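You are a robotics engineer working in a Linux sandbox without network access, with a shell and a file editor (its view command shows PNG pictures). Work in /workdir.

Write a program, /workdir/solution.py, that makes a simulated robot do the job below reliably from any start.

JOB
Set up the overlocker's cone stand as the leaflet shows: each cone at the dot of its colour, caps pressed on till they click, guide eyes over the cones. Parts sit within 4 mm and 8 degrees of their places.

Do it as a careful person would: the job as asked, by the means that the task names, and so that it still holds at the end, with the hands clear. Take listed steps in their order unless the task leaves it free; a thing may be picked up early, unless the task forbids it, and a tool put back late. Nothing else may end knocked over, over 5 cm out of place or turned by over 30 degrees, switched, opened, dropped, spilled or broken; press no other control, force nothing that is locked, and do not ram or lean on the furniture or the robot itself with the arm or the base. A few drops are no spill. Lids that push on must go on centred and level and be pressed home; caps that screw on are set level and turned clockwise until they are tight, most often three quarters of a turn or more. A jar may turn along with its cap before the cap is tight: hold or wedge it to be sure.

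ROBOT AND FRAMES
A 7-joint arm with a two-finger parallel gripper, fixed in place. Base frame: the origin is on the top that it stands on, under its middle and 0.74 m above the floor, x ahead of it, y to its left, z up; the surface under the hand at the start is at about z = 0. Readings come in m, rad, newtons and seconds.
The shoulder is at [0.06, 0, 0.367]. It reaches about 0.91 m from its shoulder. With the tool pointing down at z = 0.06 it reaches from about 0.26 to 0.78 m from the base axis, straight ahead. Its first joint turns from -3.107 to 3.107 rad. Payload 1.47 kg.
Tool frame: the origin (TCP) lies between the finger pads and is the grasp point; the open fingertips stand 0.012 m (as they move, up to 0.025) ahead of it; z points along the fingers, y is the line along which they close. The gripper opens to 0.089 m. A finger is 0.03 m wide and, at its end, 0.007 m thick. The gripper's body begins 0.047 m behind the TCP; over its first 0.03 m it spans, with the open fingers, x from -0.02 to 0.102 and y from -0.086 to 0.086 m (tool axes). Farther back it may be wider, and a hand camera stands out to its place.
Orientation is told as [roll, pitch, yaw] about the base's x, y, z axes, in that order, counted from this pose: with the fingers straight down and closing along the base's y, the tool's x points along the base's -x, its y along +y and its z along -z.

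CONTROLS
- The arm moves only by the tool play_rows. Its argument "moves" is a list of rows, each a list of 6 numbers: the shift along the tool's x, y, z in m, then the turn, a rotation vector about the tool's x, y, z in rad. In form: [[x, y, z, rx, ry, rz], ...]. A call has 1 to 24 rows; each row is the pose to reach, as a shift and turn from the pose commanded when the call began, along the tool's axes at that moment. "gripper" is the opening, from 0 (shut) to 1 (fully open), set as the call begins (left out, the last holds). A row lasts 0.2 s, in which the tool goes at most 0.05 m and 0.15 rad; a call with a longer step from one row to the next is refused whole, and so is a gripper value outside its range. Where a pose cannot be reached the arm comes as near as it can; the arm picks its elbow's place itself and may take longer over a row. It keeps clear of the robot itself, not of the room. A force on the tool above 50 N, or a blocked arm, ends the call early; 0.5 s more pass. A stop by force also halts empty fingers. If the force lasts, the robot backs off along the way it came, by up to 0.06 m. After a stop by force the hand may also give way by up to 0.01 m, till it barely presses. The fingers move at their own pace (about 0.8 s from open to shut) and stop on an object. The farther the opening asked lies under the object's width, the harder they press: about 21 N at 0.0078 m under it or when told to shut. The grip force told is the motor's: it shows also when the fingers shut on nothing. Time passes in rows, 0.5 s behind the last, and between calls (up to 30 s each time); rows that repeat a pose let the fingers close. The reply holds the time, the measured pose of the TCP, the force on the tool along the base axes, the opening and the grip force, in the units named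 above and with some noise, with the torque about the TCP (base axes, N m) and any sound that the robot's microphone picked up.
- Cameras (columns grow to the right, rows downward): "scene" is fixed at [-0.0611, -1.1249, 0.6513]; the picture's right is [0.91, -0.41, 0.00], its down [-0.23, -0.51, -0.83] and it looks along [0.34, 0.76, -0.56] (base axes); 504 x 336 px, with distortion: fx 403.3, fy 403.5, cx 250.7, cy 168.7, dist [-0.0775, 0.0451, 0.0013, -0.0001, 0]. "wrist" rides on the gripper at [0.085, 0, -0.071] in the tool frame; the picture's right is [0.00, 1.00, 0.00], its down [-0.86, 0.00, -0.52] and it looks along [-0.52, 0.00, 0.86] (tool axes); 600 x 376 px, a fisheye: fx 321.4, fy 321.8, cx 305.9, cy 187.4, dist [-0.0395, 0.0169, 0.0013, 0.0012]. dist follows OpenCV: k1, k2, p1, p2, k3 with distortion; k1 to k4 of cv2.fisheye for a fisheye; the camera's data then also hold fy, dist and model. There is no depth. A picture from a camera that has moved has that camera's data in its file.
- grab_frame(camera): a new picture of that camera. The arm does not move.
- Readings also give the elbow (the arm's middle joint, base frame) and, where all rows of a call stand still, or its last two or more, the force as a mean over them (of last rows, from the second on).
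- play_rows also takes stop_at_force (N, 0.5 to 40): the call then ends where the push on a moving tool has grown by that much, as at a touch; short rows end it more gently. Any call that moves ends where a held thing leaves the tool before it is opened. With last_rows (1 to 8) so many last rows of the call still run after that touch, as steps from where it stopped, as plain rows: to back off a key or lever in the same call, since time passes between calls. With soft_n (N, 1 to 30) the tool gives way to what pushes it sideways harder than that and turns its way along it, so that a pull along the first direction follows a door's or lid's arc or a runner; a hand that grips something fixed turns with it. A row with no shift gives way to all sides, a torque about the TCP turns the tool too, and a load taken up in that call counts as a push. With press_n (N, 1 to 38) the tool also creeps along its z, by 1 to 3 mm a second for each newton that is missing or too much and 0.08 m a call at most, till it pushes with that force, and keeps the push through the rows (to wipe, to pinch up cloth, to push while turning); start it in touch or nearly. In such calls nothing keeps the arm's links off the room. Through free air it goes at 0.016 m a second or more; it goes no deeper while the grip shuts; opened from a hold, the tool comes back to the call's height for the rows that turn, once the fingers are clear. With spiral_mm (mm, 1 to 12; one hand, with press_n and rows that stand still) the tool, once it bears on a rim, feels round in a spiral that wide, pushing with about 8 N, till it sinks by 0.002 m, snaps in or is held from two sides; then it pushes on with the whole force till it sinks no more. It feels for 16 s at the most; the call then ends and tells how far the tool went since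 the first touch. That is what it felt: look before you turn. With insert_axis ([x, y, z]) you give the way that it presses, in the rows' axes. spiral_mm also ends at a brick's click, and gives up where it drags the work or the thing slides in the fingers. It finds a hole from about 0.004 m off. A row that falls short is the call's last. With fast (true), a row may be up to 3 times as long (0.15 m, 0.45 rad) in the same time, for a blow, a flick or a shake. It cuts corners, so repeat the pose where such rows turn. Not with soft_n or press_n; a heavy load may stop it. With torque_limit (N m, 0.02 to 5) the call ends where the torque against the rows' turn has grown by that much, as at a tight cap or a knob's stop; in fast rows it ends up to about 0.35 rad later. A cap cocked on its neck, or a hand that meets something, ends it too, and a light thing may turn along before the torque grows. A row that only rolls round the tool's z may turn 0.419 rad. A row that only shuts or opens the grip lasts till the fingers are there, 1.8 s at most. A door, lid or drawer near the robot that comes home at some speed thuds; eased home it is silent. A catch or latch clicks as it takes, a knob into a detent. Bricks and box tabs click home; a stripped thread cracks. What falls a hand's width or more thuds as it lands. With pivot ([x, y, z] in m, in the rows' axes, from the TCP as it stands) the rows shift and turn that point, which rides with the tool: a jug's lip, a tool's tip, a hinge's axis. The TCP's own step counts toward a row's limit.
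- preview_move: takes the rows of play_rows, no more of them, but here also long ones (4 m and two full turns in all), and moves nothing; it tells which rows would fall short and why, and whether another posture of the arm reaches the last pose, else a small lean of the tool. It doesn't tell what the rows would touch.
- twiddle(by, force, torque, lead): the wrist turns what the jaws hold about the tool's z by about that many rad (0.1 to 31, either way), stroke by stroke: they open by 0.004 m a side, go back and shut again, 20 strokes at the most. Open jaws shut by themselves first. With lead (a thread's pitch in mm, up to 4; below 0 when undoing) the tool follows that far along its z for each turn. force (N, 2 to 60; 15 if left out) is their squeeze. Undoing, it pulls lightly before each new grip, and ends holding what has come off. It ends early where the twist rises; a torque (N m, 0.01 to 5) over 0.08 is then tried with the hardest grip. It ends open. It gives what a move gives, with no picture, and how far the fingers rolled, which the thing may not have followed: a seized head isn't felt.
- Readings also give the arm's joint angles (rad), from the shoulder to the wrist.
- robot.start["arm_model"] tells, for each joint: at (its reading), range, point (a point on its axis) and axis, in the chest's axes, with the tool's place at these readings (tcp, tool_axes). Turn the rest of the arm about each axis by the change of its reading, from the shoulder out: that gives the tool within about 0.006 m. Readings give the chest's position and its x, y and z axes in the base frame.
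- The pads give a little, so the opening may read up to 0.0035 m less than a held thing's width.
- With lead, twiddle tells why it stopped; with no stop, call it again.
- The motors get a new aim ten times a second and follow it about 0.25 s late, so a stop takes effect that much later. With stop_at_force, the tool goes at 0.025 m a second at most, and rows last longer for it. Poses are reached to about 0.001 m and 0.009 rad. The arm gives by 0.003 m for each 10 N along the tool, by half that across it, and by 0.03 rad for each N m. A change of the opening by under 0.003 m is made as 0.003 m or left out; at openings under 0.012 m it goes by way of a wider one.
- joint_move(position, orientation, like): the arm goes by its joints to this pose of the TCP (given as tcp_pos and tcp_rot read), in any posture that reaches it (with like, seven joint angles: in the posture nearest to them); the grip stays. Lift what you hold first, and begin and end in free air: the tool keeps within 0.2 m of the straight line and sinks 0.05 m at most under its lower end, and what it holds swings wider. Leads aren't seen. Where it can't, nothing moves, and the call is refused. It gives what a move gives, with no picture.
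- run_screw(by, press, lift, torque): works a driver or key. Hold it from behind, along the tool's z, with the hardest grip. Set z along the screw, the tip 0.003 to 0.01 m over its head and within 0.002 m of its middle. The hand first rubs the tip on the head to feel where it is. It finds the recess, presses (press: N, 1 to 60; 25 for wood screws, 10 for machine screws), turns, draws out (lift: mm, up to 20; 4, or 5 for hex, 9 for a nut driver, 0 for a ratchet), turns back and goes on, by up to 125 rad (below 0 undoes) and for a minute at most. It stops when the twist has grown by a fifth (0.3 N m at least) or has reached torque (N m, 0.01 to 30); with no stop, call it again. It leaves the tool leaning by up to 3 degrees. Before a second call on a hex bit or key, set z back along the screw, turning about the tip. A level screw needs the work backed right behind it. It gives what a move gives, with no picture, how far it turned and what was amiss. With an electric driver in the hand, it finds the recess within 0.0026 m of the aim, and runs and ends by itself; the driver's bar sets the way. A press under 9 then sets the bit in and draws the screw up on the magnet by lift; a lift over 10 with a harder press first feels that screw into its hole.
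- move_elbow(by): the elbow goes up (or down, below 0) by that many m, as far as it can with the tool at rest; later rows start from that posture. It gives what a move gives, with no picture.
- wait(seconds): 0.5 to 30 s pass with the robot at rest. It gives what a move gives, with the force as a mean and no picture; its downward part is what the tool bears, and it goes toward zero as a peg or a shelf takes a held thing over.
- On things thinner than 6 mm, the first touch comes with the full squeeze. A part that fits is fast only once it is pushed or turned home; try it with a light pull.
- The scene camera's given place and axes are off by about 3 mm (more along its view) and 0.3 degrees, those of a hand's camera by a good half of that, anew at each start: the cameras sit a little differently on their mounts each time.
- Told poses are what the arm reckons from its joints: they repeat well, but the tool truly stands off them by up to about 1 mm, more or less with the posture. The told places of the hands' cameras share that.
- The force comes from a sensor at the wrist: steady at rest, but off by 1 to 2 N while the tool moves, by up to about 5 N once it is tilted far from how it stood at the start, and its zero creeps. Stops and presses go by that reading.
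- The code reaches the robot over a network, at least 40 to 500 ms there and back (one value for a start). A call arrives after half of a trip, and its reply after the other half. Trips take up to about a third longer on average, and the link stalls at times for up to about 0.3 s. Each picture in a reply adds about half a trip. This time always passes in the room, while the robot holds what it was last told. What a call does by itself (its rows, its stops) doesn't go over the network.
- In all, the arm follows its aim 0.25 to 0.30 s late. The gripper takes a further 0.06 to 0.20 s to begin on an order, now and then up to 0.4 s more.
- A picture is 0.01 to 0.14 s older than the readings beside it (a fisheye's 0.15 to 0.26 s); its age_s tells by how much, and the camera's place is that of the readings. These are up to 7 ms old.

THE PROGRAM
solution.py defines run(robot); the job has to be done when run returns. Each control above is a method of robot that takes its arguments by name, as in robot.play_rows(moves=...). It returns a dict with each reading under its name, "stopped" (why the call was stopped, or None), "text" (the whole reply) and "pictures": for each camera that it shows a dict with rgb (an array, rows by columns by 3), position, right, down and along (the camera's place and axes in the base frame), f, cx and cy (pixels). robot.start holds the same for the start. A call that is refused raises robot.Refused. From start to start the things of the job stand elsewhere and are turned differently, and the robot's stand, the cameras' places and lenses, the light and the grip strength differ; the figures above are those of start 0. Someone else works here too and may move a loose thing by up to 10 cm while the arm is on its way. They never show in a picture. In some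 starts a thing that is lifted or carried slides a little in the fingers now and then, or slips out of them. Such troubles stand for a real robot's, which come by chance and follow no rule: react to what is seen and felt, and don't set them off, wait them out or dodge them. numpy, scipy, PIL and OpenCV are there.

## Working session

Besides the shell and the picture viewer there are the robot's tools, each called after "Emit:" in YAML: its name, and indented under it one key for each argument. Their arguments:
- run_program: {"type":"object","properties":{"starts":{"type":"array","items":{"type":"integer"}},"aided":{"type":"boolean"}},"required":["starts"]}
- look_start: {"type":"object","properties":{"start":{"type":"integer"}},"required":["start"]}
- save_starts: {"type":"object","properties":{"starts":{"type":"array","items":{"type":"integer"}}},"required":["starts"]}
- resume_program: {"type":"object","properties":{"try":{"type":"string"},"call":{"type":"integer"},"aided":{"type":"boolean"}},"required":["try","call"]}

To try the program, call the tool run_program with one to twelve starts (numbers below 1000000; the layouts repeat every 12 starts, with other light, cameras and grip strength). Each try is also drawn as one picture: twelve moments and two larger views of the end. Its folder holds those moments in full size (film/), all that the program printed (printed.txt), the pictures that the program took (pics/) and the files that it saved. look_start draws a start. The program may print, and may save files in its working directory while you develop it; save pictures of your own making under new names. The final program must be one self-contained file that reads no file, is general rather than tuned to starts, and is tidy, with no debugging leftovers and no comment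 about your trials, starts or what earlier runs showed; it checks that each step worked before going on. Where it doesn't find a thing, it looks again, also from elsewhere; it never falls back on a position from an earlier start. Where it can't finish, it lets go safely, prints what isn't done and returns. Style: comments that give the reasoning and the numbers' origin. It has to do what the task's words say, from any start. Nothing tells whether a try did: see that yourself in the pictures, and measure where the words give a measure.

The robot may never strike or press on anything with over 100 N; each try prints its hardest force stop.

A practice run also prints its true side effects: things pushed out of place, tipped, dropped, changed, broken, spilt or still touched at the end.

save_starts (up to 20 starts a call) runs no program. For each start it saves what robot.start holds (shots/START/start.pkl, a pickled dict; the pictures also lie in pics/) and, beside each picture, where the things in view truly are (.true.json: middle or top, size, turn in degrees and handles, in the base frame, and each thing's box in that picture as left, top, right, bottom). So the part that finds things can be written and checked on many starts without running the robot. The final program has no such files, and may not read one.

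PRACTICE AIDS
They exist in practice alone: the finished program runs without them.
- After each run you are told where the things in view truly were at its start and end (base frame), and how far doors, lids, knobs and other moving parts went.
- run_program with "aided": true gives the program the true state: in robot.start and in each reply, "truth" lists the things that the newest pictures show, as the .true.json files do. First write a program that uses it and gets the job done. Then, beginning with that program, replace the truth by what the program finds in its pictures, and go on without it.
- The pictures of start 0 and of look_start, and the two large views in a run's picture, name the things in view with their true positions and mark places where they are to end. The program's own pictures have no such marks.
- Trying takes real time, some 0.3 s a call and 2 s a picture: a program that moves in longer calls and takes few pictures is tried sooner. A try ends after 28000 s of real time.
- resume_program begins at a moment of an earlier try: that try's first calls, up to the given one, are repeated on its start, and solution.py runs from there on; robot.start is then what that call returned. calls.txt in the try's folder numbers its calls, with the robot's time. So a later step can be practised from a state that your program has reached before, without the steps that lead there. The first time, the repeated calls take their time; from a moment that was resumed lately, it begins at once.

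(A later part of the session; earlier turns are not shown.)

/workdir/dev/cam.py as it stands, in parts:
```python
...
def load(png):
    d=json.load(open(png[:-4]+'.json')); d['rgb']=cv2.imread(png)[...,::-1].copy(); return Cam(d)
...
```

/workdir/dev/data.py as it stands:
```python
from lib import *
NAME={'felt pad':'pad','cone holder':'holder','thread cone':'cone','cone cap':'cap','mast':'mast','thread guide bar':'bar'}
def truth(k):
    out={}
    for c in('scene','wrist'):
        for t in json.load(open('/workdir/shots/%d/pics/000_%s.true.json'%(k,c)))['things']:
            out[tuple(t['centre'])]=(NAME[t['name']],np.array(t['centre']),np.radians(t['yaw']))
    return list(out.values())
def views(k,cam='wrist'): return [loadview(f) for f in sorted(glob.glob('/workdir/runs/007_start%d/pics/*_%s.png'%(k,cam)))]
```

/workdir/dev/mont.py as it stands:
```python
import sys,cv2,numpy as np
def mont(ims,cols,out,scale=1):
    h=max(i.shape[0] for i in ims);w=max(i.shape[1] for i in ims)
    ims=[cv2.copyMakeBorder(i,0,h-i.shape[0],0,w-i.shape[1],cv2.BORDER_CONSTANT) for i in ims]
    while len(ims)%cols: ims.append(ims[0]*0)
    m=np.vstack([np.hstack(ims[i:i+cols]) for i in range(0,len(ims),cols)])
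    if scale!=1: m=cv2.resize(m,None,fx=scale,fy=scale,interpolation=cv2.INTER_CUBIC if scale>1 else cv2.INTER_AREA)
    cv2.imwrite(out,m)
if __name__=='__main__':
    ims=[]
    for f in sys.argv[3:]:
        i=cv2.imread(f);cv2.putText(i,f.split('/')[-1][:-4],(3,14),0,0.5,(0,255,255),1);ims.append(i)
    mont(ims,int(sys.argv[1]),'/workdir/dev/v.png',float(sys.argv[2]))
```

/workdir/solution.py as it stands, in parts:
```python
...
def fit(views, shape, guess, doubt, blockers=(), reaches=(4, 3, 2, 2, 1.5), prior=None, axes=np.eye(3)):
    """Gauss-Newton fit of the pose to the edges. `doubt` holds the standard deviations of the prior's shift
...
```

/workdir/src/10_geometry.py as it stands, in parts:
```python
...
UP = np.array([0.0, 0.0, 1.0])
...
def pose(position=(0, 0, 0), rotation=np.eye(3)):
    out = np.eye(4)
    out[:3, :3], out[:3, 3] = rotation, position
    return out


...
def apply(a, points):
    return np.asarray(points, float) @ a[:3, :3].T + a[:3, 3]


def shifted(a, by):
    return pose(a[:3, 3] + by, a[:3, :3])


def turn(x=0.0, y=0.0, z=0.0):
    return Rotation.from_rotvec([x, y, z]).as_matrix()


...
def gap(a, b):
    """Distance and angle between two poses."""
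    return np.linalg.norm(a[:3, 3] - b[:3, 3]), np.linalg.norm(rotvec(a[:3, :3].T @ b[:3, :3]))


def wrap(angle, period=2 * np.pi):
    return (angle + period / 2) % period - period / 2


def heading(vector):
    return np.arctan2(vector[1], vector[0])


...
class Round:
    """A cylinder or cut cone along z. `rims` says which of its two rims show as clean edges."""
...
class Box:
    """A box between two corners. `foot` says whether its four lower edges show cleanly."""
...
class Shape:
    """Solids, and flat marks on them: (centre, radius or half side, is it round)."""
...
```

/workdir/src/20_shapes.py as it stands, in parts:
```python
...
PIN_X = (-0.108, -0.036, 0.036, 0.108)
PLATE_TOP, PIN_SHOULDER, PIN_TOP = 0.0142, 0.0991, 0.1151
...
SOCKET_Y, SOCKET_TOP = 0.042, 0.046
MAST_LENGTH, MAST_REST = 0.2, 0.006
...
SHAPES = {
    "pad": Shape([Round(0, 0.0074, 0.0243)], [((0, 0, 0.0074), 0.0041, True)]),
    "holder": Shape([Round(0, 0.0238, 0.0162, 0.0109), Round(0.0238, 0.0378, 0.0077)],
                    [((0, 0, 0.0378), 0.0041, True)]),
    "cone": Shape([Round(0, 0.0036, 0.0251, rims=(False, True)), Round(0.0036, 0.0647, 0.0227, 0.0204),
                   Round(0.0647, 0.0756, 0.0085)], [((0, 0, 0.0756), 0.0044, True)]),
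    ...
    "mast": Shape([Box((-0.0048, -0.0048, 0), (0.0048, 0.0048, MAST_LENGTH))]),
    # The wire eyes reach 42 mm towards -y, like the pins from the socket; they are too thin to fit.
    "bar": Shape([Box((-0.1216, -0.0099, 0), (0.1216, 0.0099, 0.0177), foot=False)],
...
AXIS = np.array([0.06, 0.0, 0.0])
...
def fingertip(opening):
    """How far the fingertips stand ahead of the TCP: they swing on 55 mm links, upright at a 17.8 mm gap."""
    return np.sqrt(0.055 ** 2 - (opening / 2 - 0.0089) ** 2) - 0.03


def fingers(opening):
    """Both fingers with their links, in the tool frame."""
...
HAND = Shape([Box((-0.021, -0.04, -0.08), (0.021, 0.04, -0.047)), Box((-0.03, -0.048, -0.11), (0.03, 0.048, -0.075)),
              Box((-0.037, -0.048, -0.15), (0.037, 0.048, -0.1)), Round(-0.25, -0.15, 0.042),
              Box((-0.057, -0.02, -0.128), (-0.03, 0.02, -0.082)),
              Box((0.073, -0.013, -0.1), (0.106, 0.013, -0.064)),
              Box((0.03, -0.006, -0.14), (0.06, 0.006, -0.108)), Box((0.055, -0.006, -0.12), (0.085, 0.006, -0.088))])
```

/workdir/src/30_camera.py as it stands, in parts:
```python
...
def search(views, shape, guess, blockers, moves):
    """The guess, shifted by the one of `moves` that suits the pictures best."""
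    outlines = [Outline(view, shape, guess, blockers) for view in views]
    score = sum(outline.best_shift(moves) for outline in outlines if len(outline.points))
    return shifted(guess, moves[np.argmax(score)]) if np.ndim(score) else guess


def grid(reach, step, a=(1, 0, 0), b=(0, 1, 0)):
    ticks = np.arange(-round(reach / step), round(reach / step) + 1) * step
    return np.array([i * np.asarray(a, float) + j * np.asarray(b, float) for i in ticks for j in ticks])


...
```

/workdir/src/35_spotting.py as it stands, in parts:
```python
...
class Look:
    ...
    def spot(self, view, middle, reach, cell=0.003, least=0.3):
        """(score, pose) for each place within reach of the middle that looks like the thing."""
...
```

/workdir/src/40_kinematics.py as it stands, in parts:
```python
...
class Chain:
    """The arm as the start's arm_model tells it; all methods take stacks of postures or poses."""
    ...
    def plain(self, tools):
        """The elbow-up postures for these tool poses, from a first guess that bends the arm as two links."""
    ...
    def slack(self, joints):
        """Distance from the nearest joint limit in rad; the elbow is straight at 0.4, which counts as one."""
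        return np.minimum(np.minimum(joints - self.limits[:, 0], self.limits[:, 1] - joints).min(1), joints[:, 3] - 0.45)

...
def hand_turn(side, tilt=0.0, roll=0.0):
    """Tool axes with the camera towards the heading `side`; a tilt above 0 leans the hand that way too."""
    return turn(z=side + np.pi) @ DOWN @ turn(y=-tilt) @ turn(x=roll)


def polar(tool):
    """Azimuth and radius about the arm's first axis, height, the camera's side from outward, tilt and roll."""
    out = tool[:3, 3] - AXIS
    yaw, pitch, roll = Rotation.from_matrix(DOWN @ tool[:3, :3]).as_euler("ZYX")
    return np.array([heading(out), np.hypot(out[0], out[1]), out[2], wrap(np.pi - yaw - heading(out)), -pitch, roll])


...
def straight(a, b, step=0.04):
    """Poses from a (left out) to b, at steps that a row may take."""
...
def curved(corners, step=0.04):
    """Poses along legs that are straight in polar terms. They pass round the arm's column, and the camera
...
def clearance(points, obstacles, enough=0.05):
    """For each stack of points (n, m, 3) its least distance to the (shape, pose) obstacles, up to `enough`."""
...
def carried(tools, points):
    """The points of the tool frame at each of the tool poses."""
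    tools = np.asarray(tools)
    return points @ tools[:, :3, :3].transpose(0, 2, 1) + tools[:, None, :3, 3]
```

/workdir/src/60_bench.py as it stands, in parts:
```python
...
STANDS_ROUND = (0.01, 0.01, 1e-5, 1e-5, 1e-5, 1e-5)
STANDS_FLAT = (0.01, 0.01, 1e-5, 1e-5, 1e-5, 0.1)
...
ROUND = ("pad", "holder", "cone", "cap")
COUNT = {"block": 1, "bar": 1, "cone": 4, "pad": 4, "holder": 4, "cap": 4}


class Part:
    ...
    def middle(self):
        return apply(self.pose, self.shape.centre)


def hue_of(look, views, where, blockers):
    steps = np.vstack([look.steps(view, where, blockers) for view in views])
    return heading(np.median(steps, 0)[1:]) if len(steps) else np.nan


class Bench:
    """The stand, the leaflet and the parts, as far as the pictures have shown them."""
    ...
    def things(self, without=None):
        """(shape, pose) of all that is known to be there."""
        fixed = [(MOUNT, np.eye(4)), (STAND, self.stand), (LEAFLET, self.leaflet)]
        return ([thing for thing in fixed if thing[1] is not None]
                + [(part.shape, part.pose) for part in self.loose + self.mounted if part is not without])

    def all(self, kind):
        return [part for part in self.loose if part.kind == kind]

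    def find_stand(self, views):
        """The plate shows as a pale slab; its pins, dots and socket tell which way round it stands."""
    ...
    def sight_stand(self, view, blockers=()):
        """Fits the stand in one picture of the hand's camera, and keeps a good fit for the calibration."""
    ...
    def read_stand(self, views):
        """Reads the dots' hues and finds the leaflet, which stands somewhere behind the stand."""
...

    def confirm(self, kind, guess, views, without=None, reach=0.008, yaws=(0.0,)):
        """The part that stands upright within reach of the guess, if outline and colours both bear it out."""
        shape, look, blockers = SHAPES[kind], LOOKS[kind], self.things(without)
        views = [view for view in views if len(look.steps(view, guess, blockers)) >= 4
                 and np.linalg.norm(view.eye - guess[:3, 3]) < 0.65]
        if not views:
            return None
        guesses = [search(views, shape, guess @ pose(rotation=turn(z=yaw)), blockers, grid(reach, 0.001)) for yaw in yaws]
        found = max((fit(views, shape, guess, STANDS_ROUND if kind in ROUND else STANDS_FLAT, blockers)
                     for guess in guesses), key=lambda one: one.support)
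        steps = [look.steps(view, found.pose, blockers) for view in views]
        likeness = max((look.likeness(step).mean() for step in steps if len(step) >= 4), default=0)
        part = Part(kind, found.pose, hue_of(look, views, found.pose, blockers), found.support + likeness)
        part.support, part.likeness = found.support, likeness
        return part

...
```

View /workdir/dev/v.png

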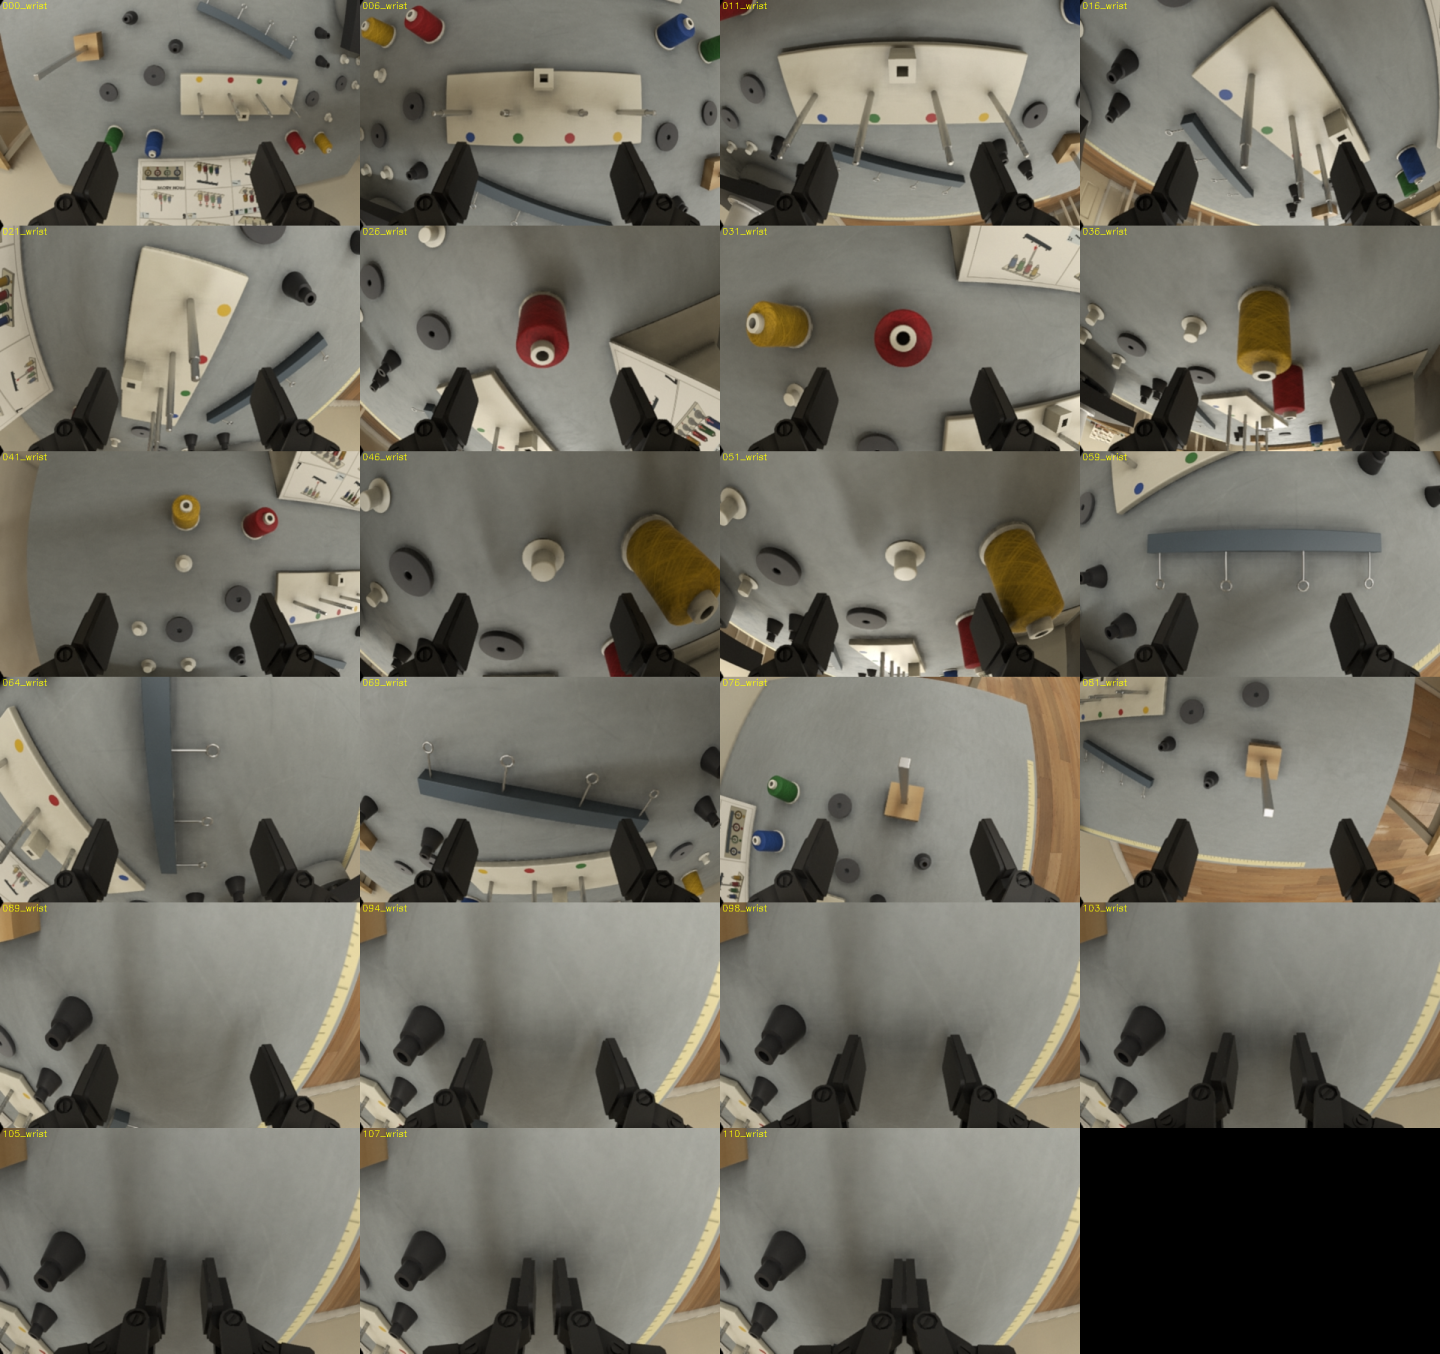

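```bash
cd /workdir && python3 - <<'EOF'
p='src/20_shapes.py'; s=open(p).read()
old=s[s.index("    # The wire eyes reach"):s.index('    "block"')]
new='''    # The wire eyes reach 42 mm towards -y, like the pins from the socket; their rings are too thin to fit.
    "bar": Shape([Box((-0.1216, -0.0099, 0), (0.1216, 0.0099, 0.0177), foot=False)]
                 + [Box((x - 0.001, -0.035, 0.013), (x + 0.001, -0.0099, 0.0145), foot=False) for x in PIN_X],
                 unseen=[Round(0.013, 0.015, 0.007, at=(x, -SOCKET_Y)) for x in PIN_X]),
'''
s=s.replace(old,new); open(p,'w').write(s)
p='src/60_bench.py'; s=open(p).read()
old=s[s.index("    def confirm("):]
new='''    def confirm(self, kind, guess, views, without=None, reach=0.008, yaws=(0,)):
        """The part that stands upright within reach of the guess, if outline and colours both bear it out."""
        shape, look, blockers = SHAPES[kind], LOOKS[kind], self.things(without)
        views = [view for view in views if self.covers(view, kind, guess, without)]
        if not views:
            return None
        moves = grid(reach, 0.001, guess[:3, 0] * (2 if kind == "bar" else 1), guess[:3, 1])
        guesses = [search(views, shape, guess @ pose(rotation=turn(z=yaw)), blockers, moves) for yaw in np.radians(yaws)]
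        found = max((fit(views, shape, guess, STANDS_ROUND if kind in ROUND else STANDS_FLAT, blockers)
                     for guess in guesses), key=lambda one: one.support)
        steps = [look.steps(view, found.pose, blockers) for view in views]
        likeness = max((look.likeness(step).mean() for step in steps if len(step) >= 4), default=0)
        note("   confirm", kind, found.pose[:2, 3], "moved %.1f" % (1e3 * gap(found.pose, guess)[0]), len(views), "support %.2f like %.2f" % (found.support, likeness))
        if found.support > 0.55 and likeness > 0.2 and found.support + likeness > 1.1:
            return Part(kind, found.pose, hue_of(look, views, found.pose, blockers), found.support + likeness)

    def covers(self, view, kind, where, without=None):
        """Whether the view would show such a part there: near enough, and at least a third of it."""
        return (np.linalg.norm(view.eye - where[:3, 3]) < 0.65
                and len(LOOKS[kind].steps(view, where, self.things(without))) >= 4)

    def missing(self, kind):
        return COUNT[kind] - sum(part.kind == kind for part in self.loose + self.mounted)

    def find_parts(self, kind, views, middle, reach):
        """Adds the best new finds of this kind, as many as are missing."""
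        cell = 0.005 if kind == "bar" else 0.003
        hits = sorted((hit for view in views for hit in LOOKS[kind].spot(view, middle, reach, cell)), key=lambda hit: -hit[0])
        tried, found = [], []
        for _, guess in hits:
            centre = guess[:3, 3] + SHAPES[kind].centre[2] * UP
            if (len(tried) < 3 * COUNT[kind] + 1 and all(np.linalg.norm(centre - other) > 0.015 for other in tried)
                    and clearance(centre[None, None], self.things())[0] > 0.006):
                tried.append(centre)
                found.append(self.confirm(kind, guess, views, yaws=YAWS.get(kind, (0,))))
        for part in sorted(filter(None, found), key=lambda part: -part.merit):
            if self.missing(kind) and clearance(part.middle[None, None], self.things())[0] > 0:
                self.loose.append(part)
                if kind == "block":
                    self.loose.append(Part("mast", shifted(part.pose, MAST_REST * UP)))

    def update(self, views, middle, reach):
        """Checks the loose parts that these views cover, and looks for all that are missing."""
        for part in list(self.loose):
            if part.kind in LOOKS and any(self.covers(view, part.kind, part.pose, part) for view in views):
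                self.loose.remove(part)
                self.loose += filter(None, [self.confirm(part.kind, part.pose, views)])
        for kind in COUNT:
            if self.missing(kind):
                self.find_parts(kind, views, middle, reach)


'''
s=s.replace(old,new)
s=s.replace('''COUNT = {"block": 1, "bar": 1, "cone": 4, "pad": 4, "holder": 4, "cap": 4}
''','''COUNT = {"block": 1, "cone": 4, "bar": 1, "pad": 4, "holder": 4, "cap": 4}
# Turns in degrees to try on a first guess: the block is spotted without its turn, the bar without its side.
YAWS = {"block": range(0, 90, 10), "bar": (-2, 0, 2, 178, 180, 182)}
''')
open(p,'w').write(s)
EOF
cat > src/70_planning.py <<'EOF'
# ---------------------------------------------------------------- planning grasps and routes

class Grip:
    """How a kind of part is held. `floor` is the height over the part's foot of the fingers' lowest corner.
    A tilted finger meets the part's axis at most `rise` above that corner, and `depth` behind its tip."""

    def __init__(self, width, floor, rise, depth=0.0, sides=range(0, 360, 15)):
        self.width, self.floor, self.rise, self.depth, self.sides = width, floor, rise, depth, np.radians(sides)
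        self.open, self.shut = fingers(width + 0.014), fingers(width)

    def hold(self, side, tilt):
        """The tool's pose in the part's frame. The fingers' faces stay along the part's axis."""
        along = min(0.015, self.rise / max(abs(np.sin(tilt)), 1e-6))
        point = [np.sign(tilt) * (0.015 - along), 0, fingertip(self.width) - self.depth]
        axes = hand_turn(side, tilt)
        return pose((self.floor + along * abs(np.sin(tilt)) + self.depth * np.cos(tilt)) * UP - axes @ point, axes)


# Each floor keeps about 2 mm over the table or over the wider part of the thing below.
GRIPS = {"pad": Grip(0.0486, 0.0018, 0.0015), "holder": Grip(0.0154, 0.0258, 0.003),
         "cone": Grip(0.043, 0.036, 0.015, 0.014), "cap": Grip(0.0152, 0.0045, 0.003),
         "mast": Grip(0.0096, 0.16, 0.015, 0.014, range(0, 360, 90)), "bar": Grip(0.0198, 0.003, 0.004, sides=(0, 180))}
TILTS = (0, -0.2, 0.2, -0.35, 0.35, -0.5, 0.5, -0.65, 0.65, -0.8, -0.95, -1.1, -1.25)
# Height of each part's foot once it is in its place.
SEATS = {"pad": PLATE_TOP, "holder": 0.0222, "cone": 0.0222, "cap": PIN_SHOULDER, "mast": 0.018, "bar": 0.206}
APPROACH = 0.1


def backed(tool, by):
    return tool @ pose((0, 0, -by))


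def room(tools, points, obstacles):
    """For each tool pose, how far its points stay from the obstacles, up to 30 mm; none under the table."""
    points = carried(tools, points)
    return np.where(points[..., 2].min(1) > 0.0005, clearance(points, obstacles, 0.03), -1)


def strain(chain, tools):
    """How awkward the arm is at these poses: 0 when easy, infinite out of reach. Folded further than 2.6 rad
    the elbow wanders to the side; under 0.9 rad the arm is nearly straight."""
    joints, reached = chain.plain(np.asarray(tools))
    cost = 3 * np.maximum(joints[:, 3] - 2.6, 0) + 2 * np.maximum(0.9 - joints[:, 3], 0) + 0.05 * np.abs(joints[:, 6])
    return np.where(reached & (chain.slack(joints) > 0.15) & (np.abs(joints[:, 6]) < 2.8), cost, np.inf)


def ranked(chain, stacks, costs, points, obstacles, least, count=4):
    """Indices of the best few stacks of tool poses: within reach, at least that clear, and roomy if possible."""
    stacks = np.asarray(stacks)
    costs = costs + np.maximum(strain(chain, stacks[:, 0]), strain(chain, stacks[:, -1]))
    found = []
    for index in np.argsort(costs):
        if not np.isfinite(costs[index]) or (len(found) >= count and costs[index] > sorted(found)[count - 1][0]):
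            break
        free = room(stacks[index], points, obstacles).min()
        if free > least:
            found.append((costs[index] + 40 * max(0.014 - free, 0), index))
    return [index for _, index in sorted(found)[:count]]


def grasps(chain, bench, part):
    """Tool poses that take the part, best first; the hand comes in along its fingers."""
    grip = GRIPS[part.kind]
    choices = list(itertools.product(grip.sides, TILTS))
    tools = [part.pose @ grip.hold(*choice) for choice in choices]
    stacks = [[backed(tool, by) for by in np.linspace(0, APPROACH, 5)] for tool in tools]
    best = ranked(chain, stacks, np.abs(choices)[:, 1], np.vstack([HAND.skin, grip.open.skin]), bench.things(part), 0.003)
    return [tools[index] for index in best]


def route(arm, goal, points, obstacles):
    """Poses from where the hand is to the goal: up, across and down, as low as is clear by 15 mm (or by as
    much as the two ends are). Near the arm's column and at full stretch it goes up on a slant."""
    start, end = polar(arm.aim), polar(goal)
    need = min(0.015, 0.8 * room([arm.aim, goal], points, obstacles).min())
    for height, (near, far) in itertools.product(np.arange(max(start[2], end[2]), 0.42, 0.04), ((0.27, 0.8), (0.36, 0.7))):
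        tops = [np.r_[corner[0], np.clip(corner[1], near, far), height, corner[3:]] for corner in (start, end)]
        corners = [start] + tops + [end]
        checked = [goal] + curved(corners, 0.015)
        if room(checked, points, obstacles).min() >= need and np.isfinite(strain(arm.chain, checked[::3])).all():
            return curved(corners) + [goal]


EOF
cat > dev/t_plan.py <<'EOF'
from data import *
import sys
LOG=[]
def note(*a): LOG.append(a)
import lib; lib.note=note
for k in map(int,sys.argv[1:]):
    V=views(k); S=views(k,'scene')[0]; t=time.time(); b=Bench(); T=truth(k)
    b.find_stand([S,V[0]])
    for v in V: b.sight_stand(v)
    for v in V: v.pose=v.told@b.mount
    b.read_stand(V[2:]); b.update(V[2:],b.stand[:3,3],0.55)
    pickle.dump((b.stand,b.leaflet,b.hues,[(p.kind,p.pose,p.hue) for p in b.loose]),open('bench%d.pkl'%k,'wb'))
    ch=Chain(pickle.load(open('/workdir/shots/%d/start.pkl'%k,'rb')))
    print('==',k,round(time.time()-t),{q:b.missing(q) for q in COUNT if b.missing(q)},end=' '); t=time.time()
    bar=b.all('bar')[0]; tb=[x for x in T if x[0]=='bar'][0]
    print('bar',(apply(bar.pose,[0,-.0197,0])-tb[1])[:2]*1e3,round(np.degrees(wrap(heading(bar.pose[:,0])-tb[2])),1),round(bar.merit,2))
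    out=[]
    for kind in GRIPS:
        for p in b.all(kind):
            g=grasps(ch,b,p)
            r=np.linalg.norm((p.pose[:3,3]-AXIS)[:2])
            if not g: out.append('%s r%.2f NONE'%(kind,r)); continue
            P=polar(g[0]); fr=room([g[0]],np.vstack([HAND.skin,GRIPS[kind].open.skin]),b.things(p))[0]
            if abs(P[4])>0.01 or fr<0.008: out.append('%s r%.2f s%.1f t%.2f j4 %.2f f%d;'%(kind,r,P[3],P[4],ch.plain(g[0][None])[0][0,3],fr*1e3))
        b.loose=[p for p in b.loose if p.kind!=kind]
    print('  ',round(time.time()-t),*out)
EOF
cd dev && (python3 t_plan.py 0 1 2 3 4 5 > o1.txt 2>&1 & python3 t_plan.py 6 7 8 9 10 11 > o2.txt 2>&1; wait; cat o1.txt o2.txt)
```

```text
== 0 11 {} bar [1.1651 1.8073] 0.3 1.78
   4 pad r0.72 s-0.1 t-0.20 j4 1.09 f30; pad r0.28 s-0.3 t0.35 j4 2.60 f30; pad r0.19 s0.3 t0.65 j4 2.60 f18; holder r0.19 s0.2 t0.65 j4 2.63 f28; holder r0.16 s-0.4 t0.65 j4 2.72 f12; cone r0.77 s0.0 t-0.35 j4 0.97 f30; cap r0.31 s0.1 t0.20 j4 2.58 f30; cap r0.20 s-0.0 t0.65 j4 2.56 f30; cap r0.12 s0.0 t0.65 j4 2.82 f30; cap r0.12 s-0.1 t0.65 j4 2.83 f25; mast r0.72 s-0.2 t-0.20 j4 1.22 f30;
== 1 11 {} bar [ 0.833  -0.6232] -0.0 1.69
   4 pad r0.33 s-0.8 t0.20 j4 2.59 f12; pad r0.27 s0.6 t0.35 j4 2.66 f11; holder r0.20 s-0.3 t0.65 j4 2.60 f14; holder r0.18 s0.1 t0.65 j4 2.65 f30; cap r0.72 s-0.0 t-0.20 j4 1.14 f30; cap r0.75 s0.1 t-0.20 j4 0.89 f30; cap r0.79 s0.0 t-0.50 j4 1.03 f30; cap r0.71 s0.1 t-0.20 j4 1.28 f30; mast r0.25 s0.2 t0.50 j4 2.53 f30; bar r0.31 s0.3 t0.20 j4 2.59 f30;
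== 2 11 {} bar [-0.0302  0.4921] -0.1 1.73
   5 pad r0.29 s-0.2 t0.35 j4 2.55 f30; pad r0.32 s-0.1 t0.20 j4 2.57 f8; holder r0.16 s-0.1 t0.65 j4 2.72 f30; holder r0.23 s-0.0 t0.50 j4 2.62 f30; cone r0.80 s0.1 t-0.50 j4 0.94 f30; cone r0.72 s0.0 t-0.20 j4 1.18 f30; cap r0.20 s-0.0 t0.65 j4 2.57 f21; cap r0.22 s0.0 t0.50 j4 2.64 f30; cap r0.15 s-0.0 t0.65 j4 2.73 f20; cap r0.25 s0.1 t0.50 j4 2.54 f26; mast r0.81 s-0.3 t-0.50 j4 0.98 f30;
== 3 11 {} bar [ 0.8739 -2.3771] 0.0 1.45
   4 pad r0.71 s0.1 t-0.20 j4 1.20 f15; pad r0.29 s1.0 t0.35 j4 2.63 f15; pad r0.21 s-0.1 t0.65 j4 2.54 f30; holder r0.20 s-0.0 t0.65 j4 2.56 f30; holder r0.11 s0.5 t0.65 j4 2.89 f14; cone r0.77 s0.0 t-0.35 j4 1.03 f30; cap r0.30 s0.0 t0.20 j4 2.63 f30; cap r0.14 s-0.1 t0.65 j4 2.74 f16; cap r0.19 s-0.1 t0.65 j4 2.60 f24; cap r0.09 s0.0 t0.65 j4 2.91 f13; mast r0.79 s-0.2 t-0.35 j4 0.83 f30; bar r0.44 s-0.4 t-0.00 j4 2.31 f4;
== 4 12 {} bar [1.8573 0.1525] 0.3 1.74
   4 pad r0.72 s-0.0 t-0.20 j4 1.05 f30; pad r0.26 s-0.3 t0.50 j4 2.52 f16; pad r0.22 s0.4 t0.65 j4 2.53 f16; holder r0.20 s-0.4 t0.65 j4 2.60 f23; holder r0.11 s0.0 t0.65 j4 2.88 f15; cone r0.76 s-0.1 t-0.35 j4 1.06 f20; cap r0.31 s-0.0 t0.20 j4 2.59 f15; cap r0.28 s-0.1 t0.35 j4 2.59 f30; cap r0.19 s-0.1 t0.65 j4 2.61 f17; cap r0.15 s-0.0 t0.65 j4 2.74 f14; mast r0.74 s-0.2 t-0.20 j4 0.99 f30;
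== 5 11 {} bar [0.2143 0.6546] -0.2 1.68
   4 pad r0.19 s0.6 t0.65 j4 2.63 f20; pad r0.18 s0.3 t0.65 j4 2.65 f9; holder r0.23 s-0.0 t0.50 j4 2.61 f30; holder r0.12 s0.5 t0.65 j4 2.89 f13; cone r0.30 s0.1 t0.35 j4 2.54 f18; cone r0.74 s-0.1 t-0.20 j4 1.05 f30; cone r0.28 s-0.2 t0.35 j4 2.59 f18; cap r0.82 s-0.1 t-0.65 j4 0.83 f30; cap r0.76 s0.0 t-0.35 j4 1.07 f30; cap r0.75 s0.0 t-0.20 j4 0.84 f30; mast r0.27 s-0.1 t0.35 j4 2.61 f30;
== 6 11 {} bar [-1.7033  0.8856] -0.2 1.61
   4 pad r0.74 s0.2 t-0.20 j4 0.84 f16; pad r0.31 s0.2 t0.20 j4 2.61 f15; pad r0.33 s-0.5 t0.20 j4 2.54 f18; holder r0.22 s-0.1 t0.65 j4 2.51 f30; holder r0.20 s0.1 t0.65 j4 2.57 f30; holder r0.71 s-0.0 t-0.20 j4 1.25 f30; cone r0.82 s0.1 t-0.65 j4 0.98 f30; cap r0.19 s0.1 t0.65 j4 2.61 f19; cap r0.28 s-0.1 t0.35 j4 2.58 f30; cap r0.13 s0.2 t0.65 j4 2.80 f13; mast r0.82 s-0.8 t-0.80 j4 0.85 f30;
== 7 10 {'cone': 1} bar [-0.7963  0.2479] -0.4 1.55
   4 pad r0.79 s0.2 t-0.50 j4 0.87 f16; pad r0.26 s-0.1 t0.35 j4 2.65 f19; pad r0.28 s-0.6 t0.35 j4 2.61 f17; holder r0.20 s0.1 t0.65 j4 2.58 f23; holder r0.20 s-0.2 t0.65 j4 2.60 f30; cone r0.81 s0.1 t-0.50 j4 0.83 f30; cap r0.22 s-0.1 t0.65 j4 2.51 f22; cap r0.27 s0.1 t0.35 j4 2.62 f24; cap r0.34 s0.0 t0.20 j4 2.50 f30; cap r0.15 s0.1 t0.65 j4 2.73 f30; mast r0.81 s0.8 t-0.65 j4 0.82 f30;
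== 8 11 {} bar [-0.5031  3.0058] 0.4 1.56
   4 pad r0.75 s-0.0 t-0.35 j4 1.13 f30; pad r0.31 s1.1 t0.35 j4 2.59 f25; pad r0.26 s-0.0 t0.35 j4 2.64 f16; holder r0.17 s-0.1 t0.65 j4 2.68 f30; holder r0.29 s0.0 t0.35 j4 2.54 f30; cone r0.77 s0.1 t-0.35 j4 1.02 f21; cap r0.18 s-0.1 t0.65 j4 2.64 f30; cap r0.25 s0.1 t0.50 j4 2.54 f30; cap r0.16 s-0.1 t0.65 j4 2.70 f30; mast r0.84 s-0.0 t-0.65 j4 0.93 f30;
== 9 11 {} bar [ 1.276  -0.2864] -0.4 1.57
   5 pad r0.71 s-0.0 t-0.20 j4 1.15 f30; pad r0.25 s0.0 t0.50 j4 2.53 f15; pad r0.20 s0.4 t0.50 j4 2.72 f12; holder r0.18 s-0.0 t0.65 j4 2.63 f20; holder r0.12 s0.6 t0.65 j4 2.90 f10; cone r0.30 s-0.1 t0.35 j4 2.54 f25; cone r0.77 s0.1 t-0.35 j4 0.99 f30; cap r0.78 s-0.6 t-0.50 j4 0.93 f10; cap r0.81 s-0.0 t-0.65 j4 0.96 f30; cap r0.77 s0.0 t-0.35 j4 0.99 f30; mast r0.22 s0.4 t0.65 j4 2.54 f30; bar r0.34 s0.4 t0.20 j4 2.49 f30;
== 10 11 {'holder': 1} bar [ 0.3496 -0.3924] -0.3 1.74
   5 pad r0.24 s-0.5 t0.50 j4 2.59 f13; pad r0.19 s-1.4 t-0.80 j4 2.50 f13; holder r0.10 s0.0 t0.65 j4 2.91 f15; holder r0.22 s-0.0 t0.65 j4 2.51 f24; cone r0.75 s0.1 t-0.20 j4 0.90 f30; cone r0.27 s0.1 t0.35 j4 2.64 f21; cone r0.33 s0.6 t0.20 j4 2.59 f30; cap r0.83 s-0.1 t-0.80 j4 0.95 f30; cap r0.80 s-0.0 t-0.50 j4 0.93 f30; cap r0.82 s0.1 t-0.65 j4 0.92 f30; cap r0.71 s-0.1 t-0.20 j4 1.26 f30; mast r0.23 s-0.0 t0.50 j4 2.61 f30;
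== 11 12 {} bar [0.8069 0.1365] -0.1 1.65
   4 pad r0.32 s-0.1 t0.20 j4 2.58 f25; pad r0.29 s0.3 t0.35 j4 2.55 f28; holder r0.19 s0.2 t0.65 j4 2.60 f28; holder r0.18 s0.1 t0.65 j4 2.64 f22; cap r0.22 s-0.1 t0.50 j4 2.64 f30; cap r0.15 s0.1 t0.65 j4 2.73 f30; cap r0.16 s-0.1 t0.65 j4 2.69 f30; cap r0.10 s-0.3 t0.65 j4 2.89 f17; mast r0.75 s-0.2 t-0.20 j4 0.90 f30; bar r0.35 s0.1 t0.20 j4 2.45 f30;
```

```bash
cd /workdir && ls src dev && cat src/70_planning.py | head -30 && cd dev && cat > t_miss.py <<'EOF'
from data import *
import lib
def note(*a): print(*a)
lib.note=note
for k,kind in((7,'cone'),(10,'holder')):
    V=views(k); S=views(k,'scene')[0]; b=Bench()
    b.find_stand([S,V[0]])
    for v in V: b.sight_stand(v)
    for v in V: v.pose=v.told@b.mount
    b.read_stand(V[2:]); b.find_parts(kind,V[2:],b.stand[:3,3],0.55)
    print([t[1] for t in truth(k) if t[0]==kind]); print([p.pose[:2,3] for p in b.loose])
EOF
python3 t_miss.py
```

```text
dev:
base.py
bench0.pkl
bench1.pkl
bench10.pkl
bench11.pkl
bench2.pkl
bench3.pkl
bench4.pkl
bench5.pkl
bench6.pkl
bench7.pkl
bench8.pkl
bench9.pkl
calib.pkl
calib.py
cam.py
colours.py
crop.py
data.py
exp_survey.py
iktest.py
kin.py
lib.py
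mont.py
o1.txt
o2.txt
scene0.png
scene_all.png
stands.pkl
t_leaf.py
t_leaf2.py
t_parts.py
t_plan.py
t_spot.py
tail_log.py
v.png
v2.png
wrist0.png
wrist_all.png

src:
10_geometry.py
20_shapes.py
30_camera.py
35_spotting.py
40_kinematics.py
50_arm.py
60_bench.py
70_planning.py
# ---------------------------------------------------------------- planning grasps and routes

class Grip:
    """How a kind of part is held. `floor` is the height over the part's foot of the fingers' lowest corner.
    A tilted finger meets the part's axis at most `rise` above that corner, and `depth` behind its tip."""

    def __init__(self, width, floor, rise, depth=0.0, sides=range(0, 360, 15)):
        self.width, self.floor, self.rise, self.depth, self.sides = width, floor, rise, depth, np.radians(sides)
        self.open, self.shut = fingers(width + 0.014), fingers(width)

    def hold(self, side, tilt):
        """The tool's pose in the part's frame. The fingers' faces stay along the part's axis."""
        along = min(0.015, self.rise / max(abs(np.sin(tilt)), 1e-6))
        point = [np.sign(tilt) * (0.015 - along), 0, fingertip(self.width) - self.depth]
        axes = hand_turn(side, tilt)
        return pose((self.floor + along * abs(np.sin(tilt)) + self.depth * np.cos(tilt)) * UP - axes @ point, axes)


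# Each floor keeps about 2 mm over the table or over the wider part of the thing below.
GRIPS = {"pad": Grip(0.0486, 0.0018, 0.0015), "holder": Grip(0.0154, 0.0258, 0.003),
         "cone": Grip(0.043, 0.036, 0.015, 0.014), "cap": Grip(0.0152, 0.0045, 0.003),
         "mast": Grip(0.0096, 0.16, 0.015, 0.014, range(0, 360, 90)), "bar": Grip(0.0198, 0.003, 0.004, sides=(0, 180))}
TILTS = (0, -0.2, 0.2, -0.35, 0.35, -0.5, 0.5, -0.65, 0.65, -0.8, -0.95, -1.1, -1.25)
# Height of each part's foot once it is in its place.
SEATS = {"pad": PLATE_TOP, "holder": 0.0222, "cone": 0.0222, "cap": PIN_SHOULDER, "mast": 0.018, "bar": 0.206}
APPROACH = 0.1


def backed(tool, by):
    return tool @ pose((0, 0, -by))
   confirm cone [0.4075 0.2006] moved 5.6 2 support 0.81 like 0.83
   confirm cone [ 0.8174 -0.288 ] moved 9.4 2 support 0.70 like 1.00
   confirm cone [0.4227 0.1087] moved 4.9 2 support 0.71 like 0.99
   confirm cone [0.4075 0.2006] moved 11.1 2 support 0.82 like 0.83
   confirm cone [ 0.8183 -0.288 ] moved 11.9 2 support 0.83 like 1.00
   confirm cone [0.4225 0.1211] moved 5.5 2 support 0.40 like 0.78
   confirm cone [ 0.7345 -0.192 ] moved 8.2 2 support 0.43 like 0.78
   confirm cone [ 0.7202 -0.1837] moved 8.7 3 support 0.28 like 1.00
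[array([ 0.73 , -0.192,  0.038]), array([ 0.819, -0.287,  0.038]), array([0.423, 0.11 , 0.038]), array([0.408, 0.202, 0.038])]
[array([ 0.8183, -0.288 ]), array([0.4227, 0.1087]), array([0.4075, 0.2006])]
   confirm holder [0.6065 0.436 ] moved 3.6 2 support 0.82 like 0.92
   confirm holder [0.4937 0.4334] moved 10.2 2 support 0.40 like 0.77
   confirm holder [ 0.1595 -0.001 ] moved 6.1 2 support 0.83 like 0.65
   confirm holder [0.2466 0.1184] moved 8.8 1 support 0.91 like 0.44
   confirm holder [0.6061 0.4285] moved 12.0 2 support 0.43 like 0.85
   confirm holder [0.4938 0.4502] moved 9.3 2 support 0.35 like 0.46
   confirm holder [0.3058 0.4942] moved 1.9 2 support 0.03 like 0.01
[array([0.489, 0.44 , 0.019]), array([0.247, 0.118, 0.019]), array([0.606, 0.436, 0.019]), array([ 0.16 , -0.001,  0.019])]
[array([0.6065, 0.436 ]), array([ 0.1595, -0.001 ]), array([0.2466, 0.1184])]
```

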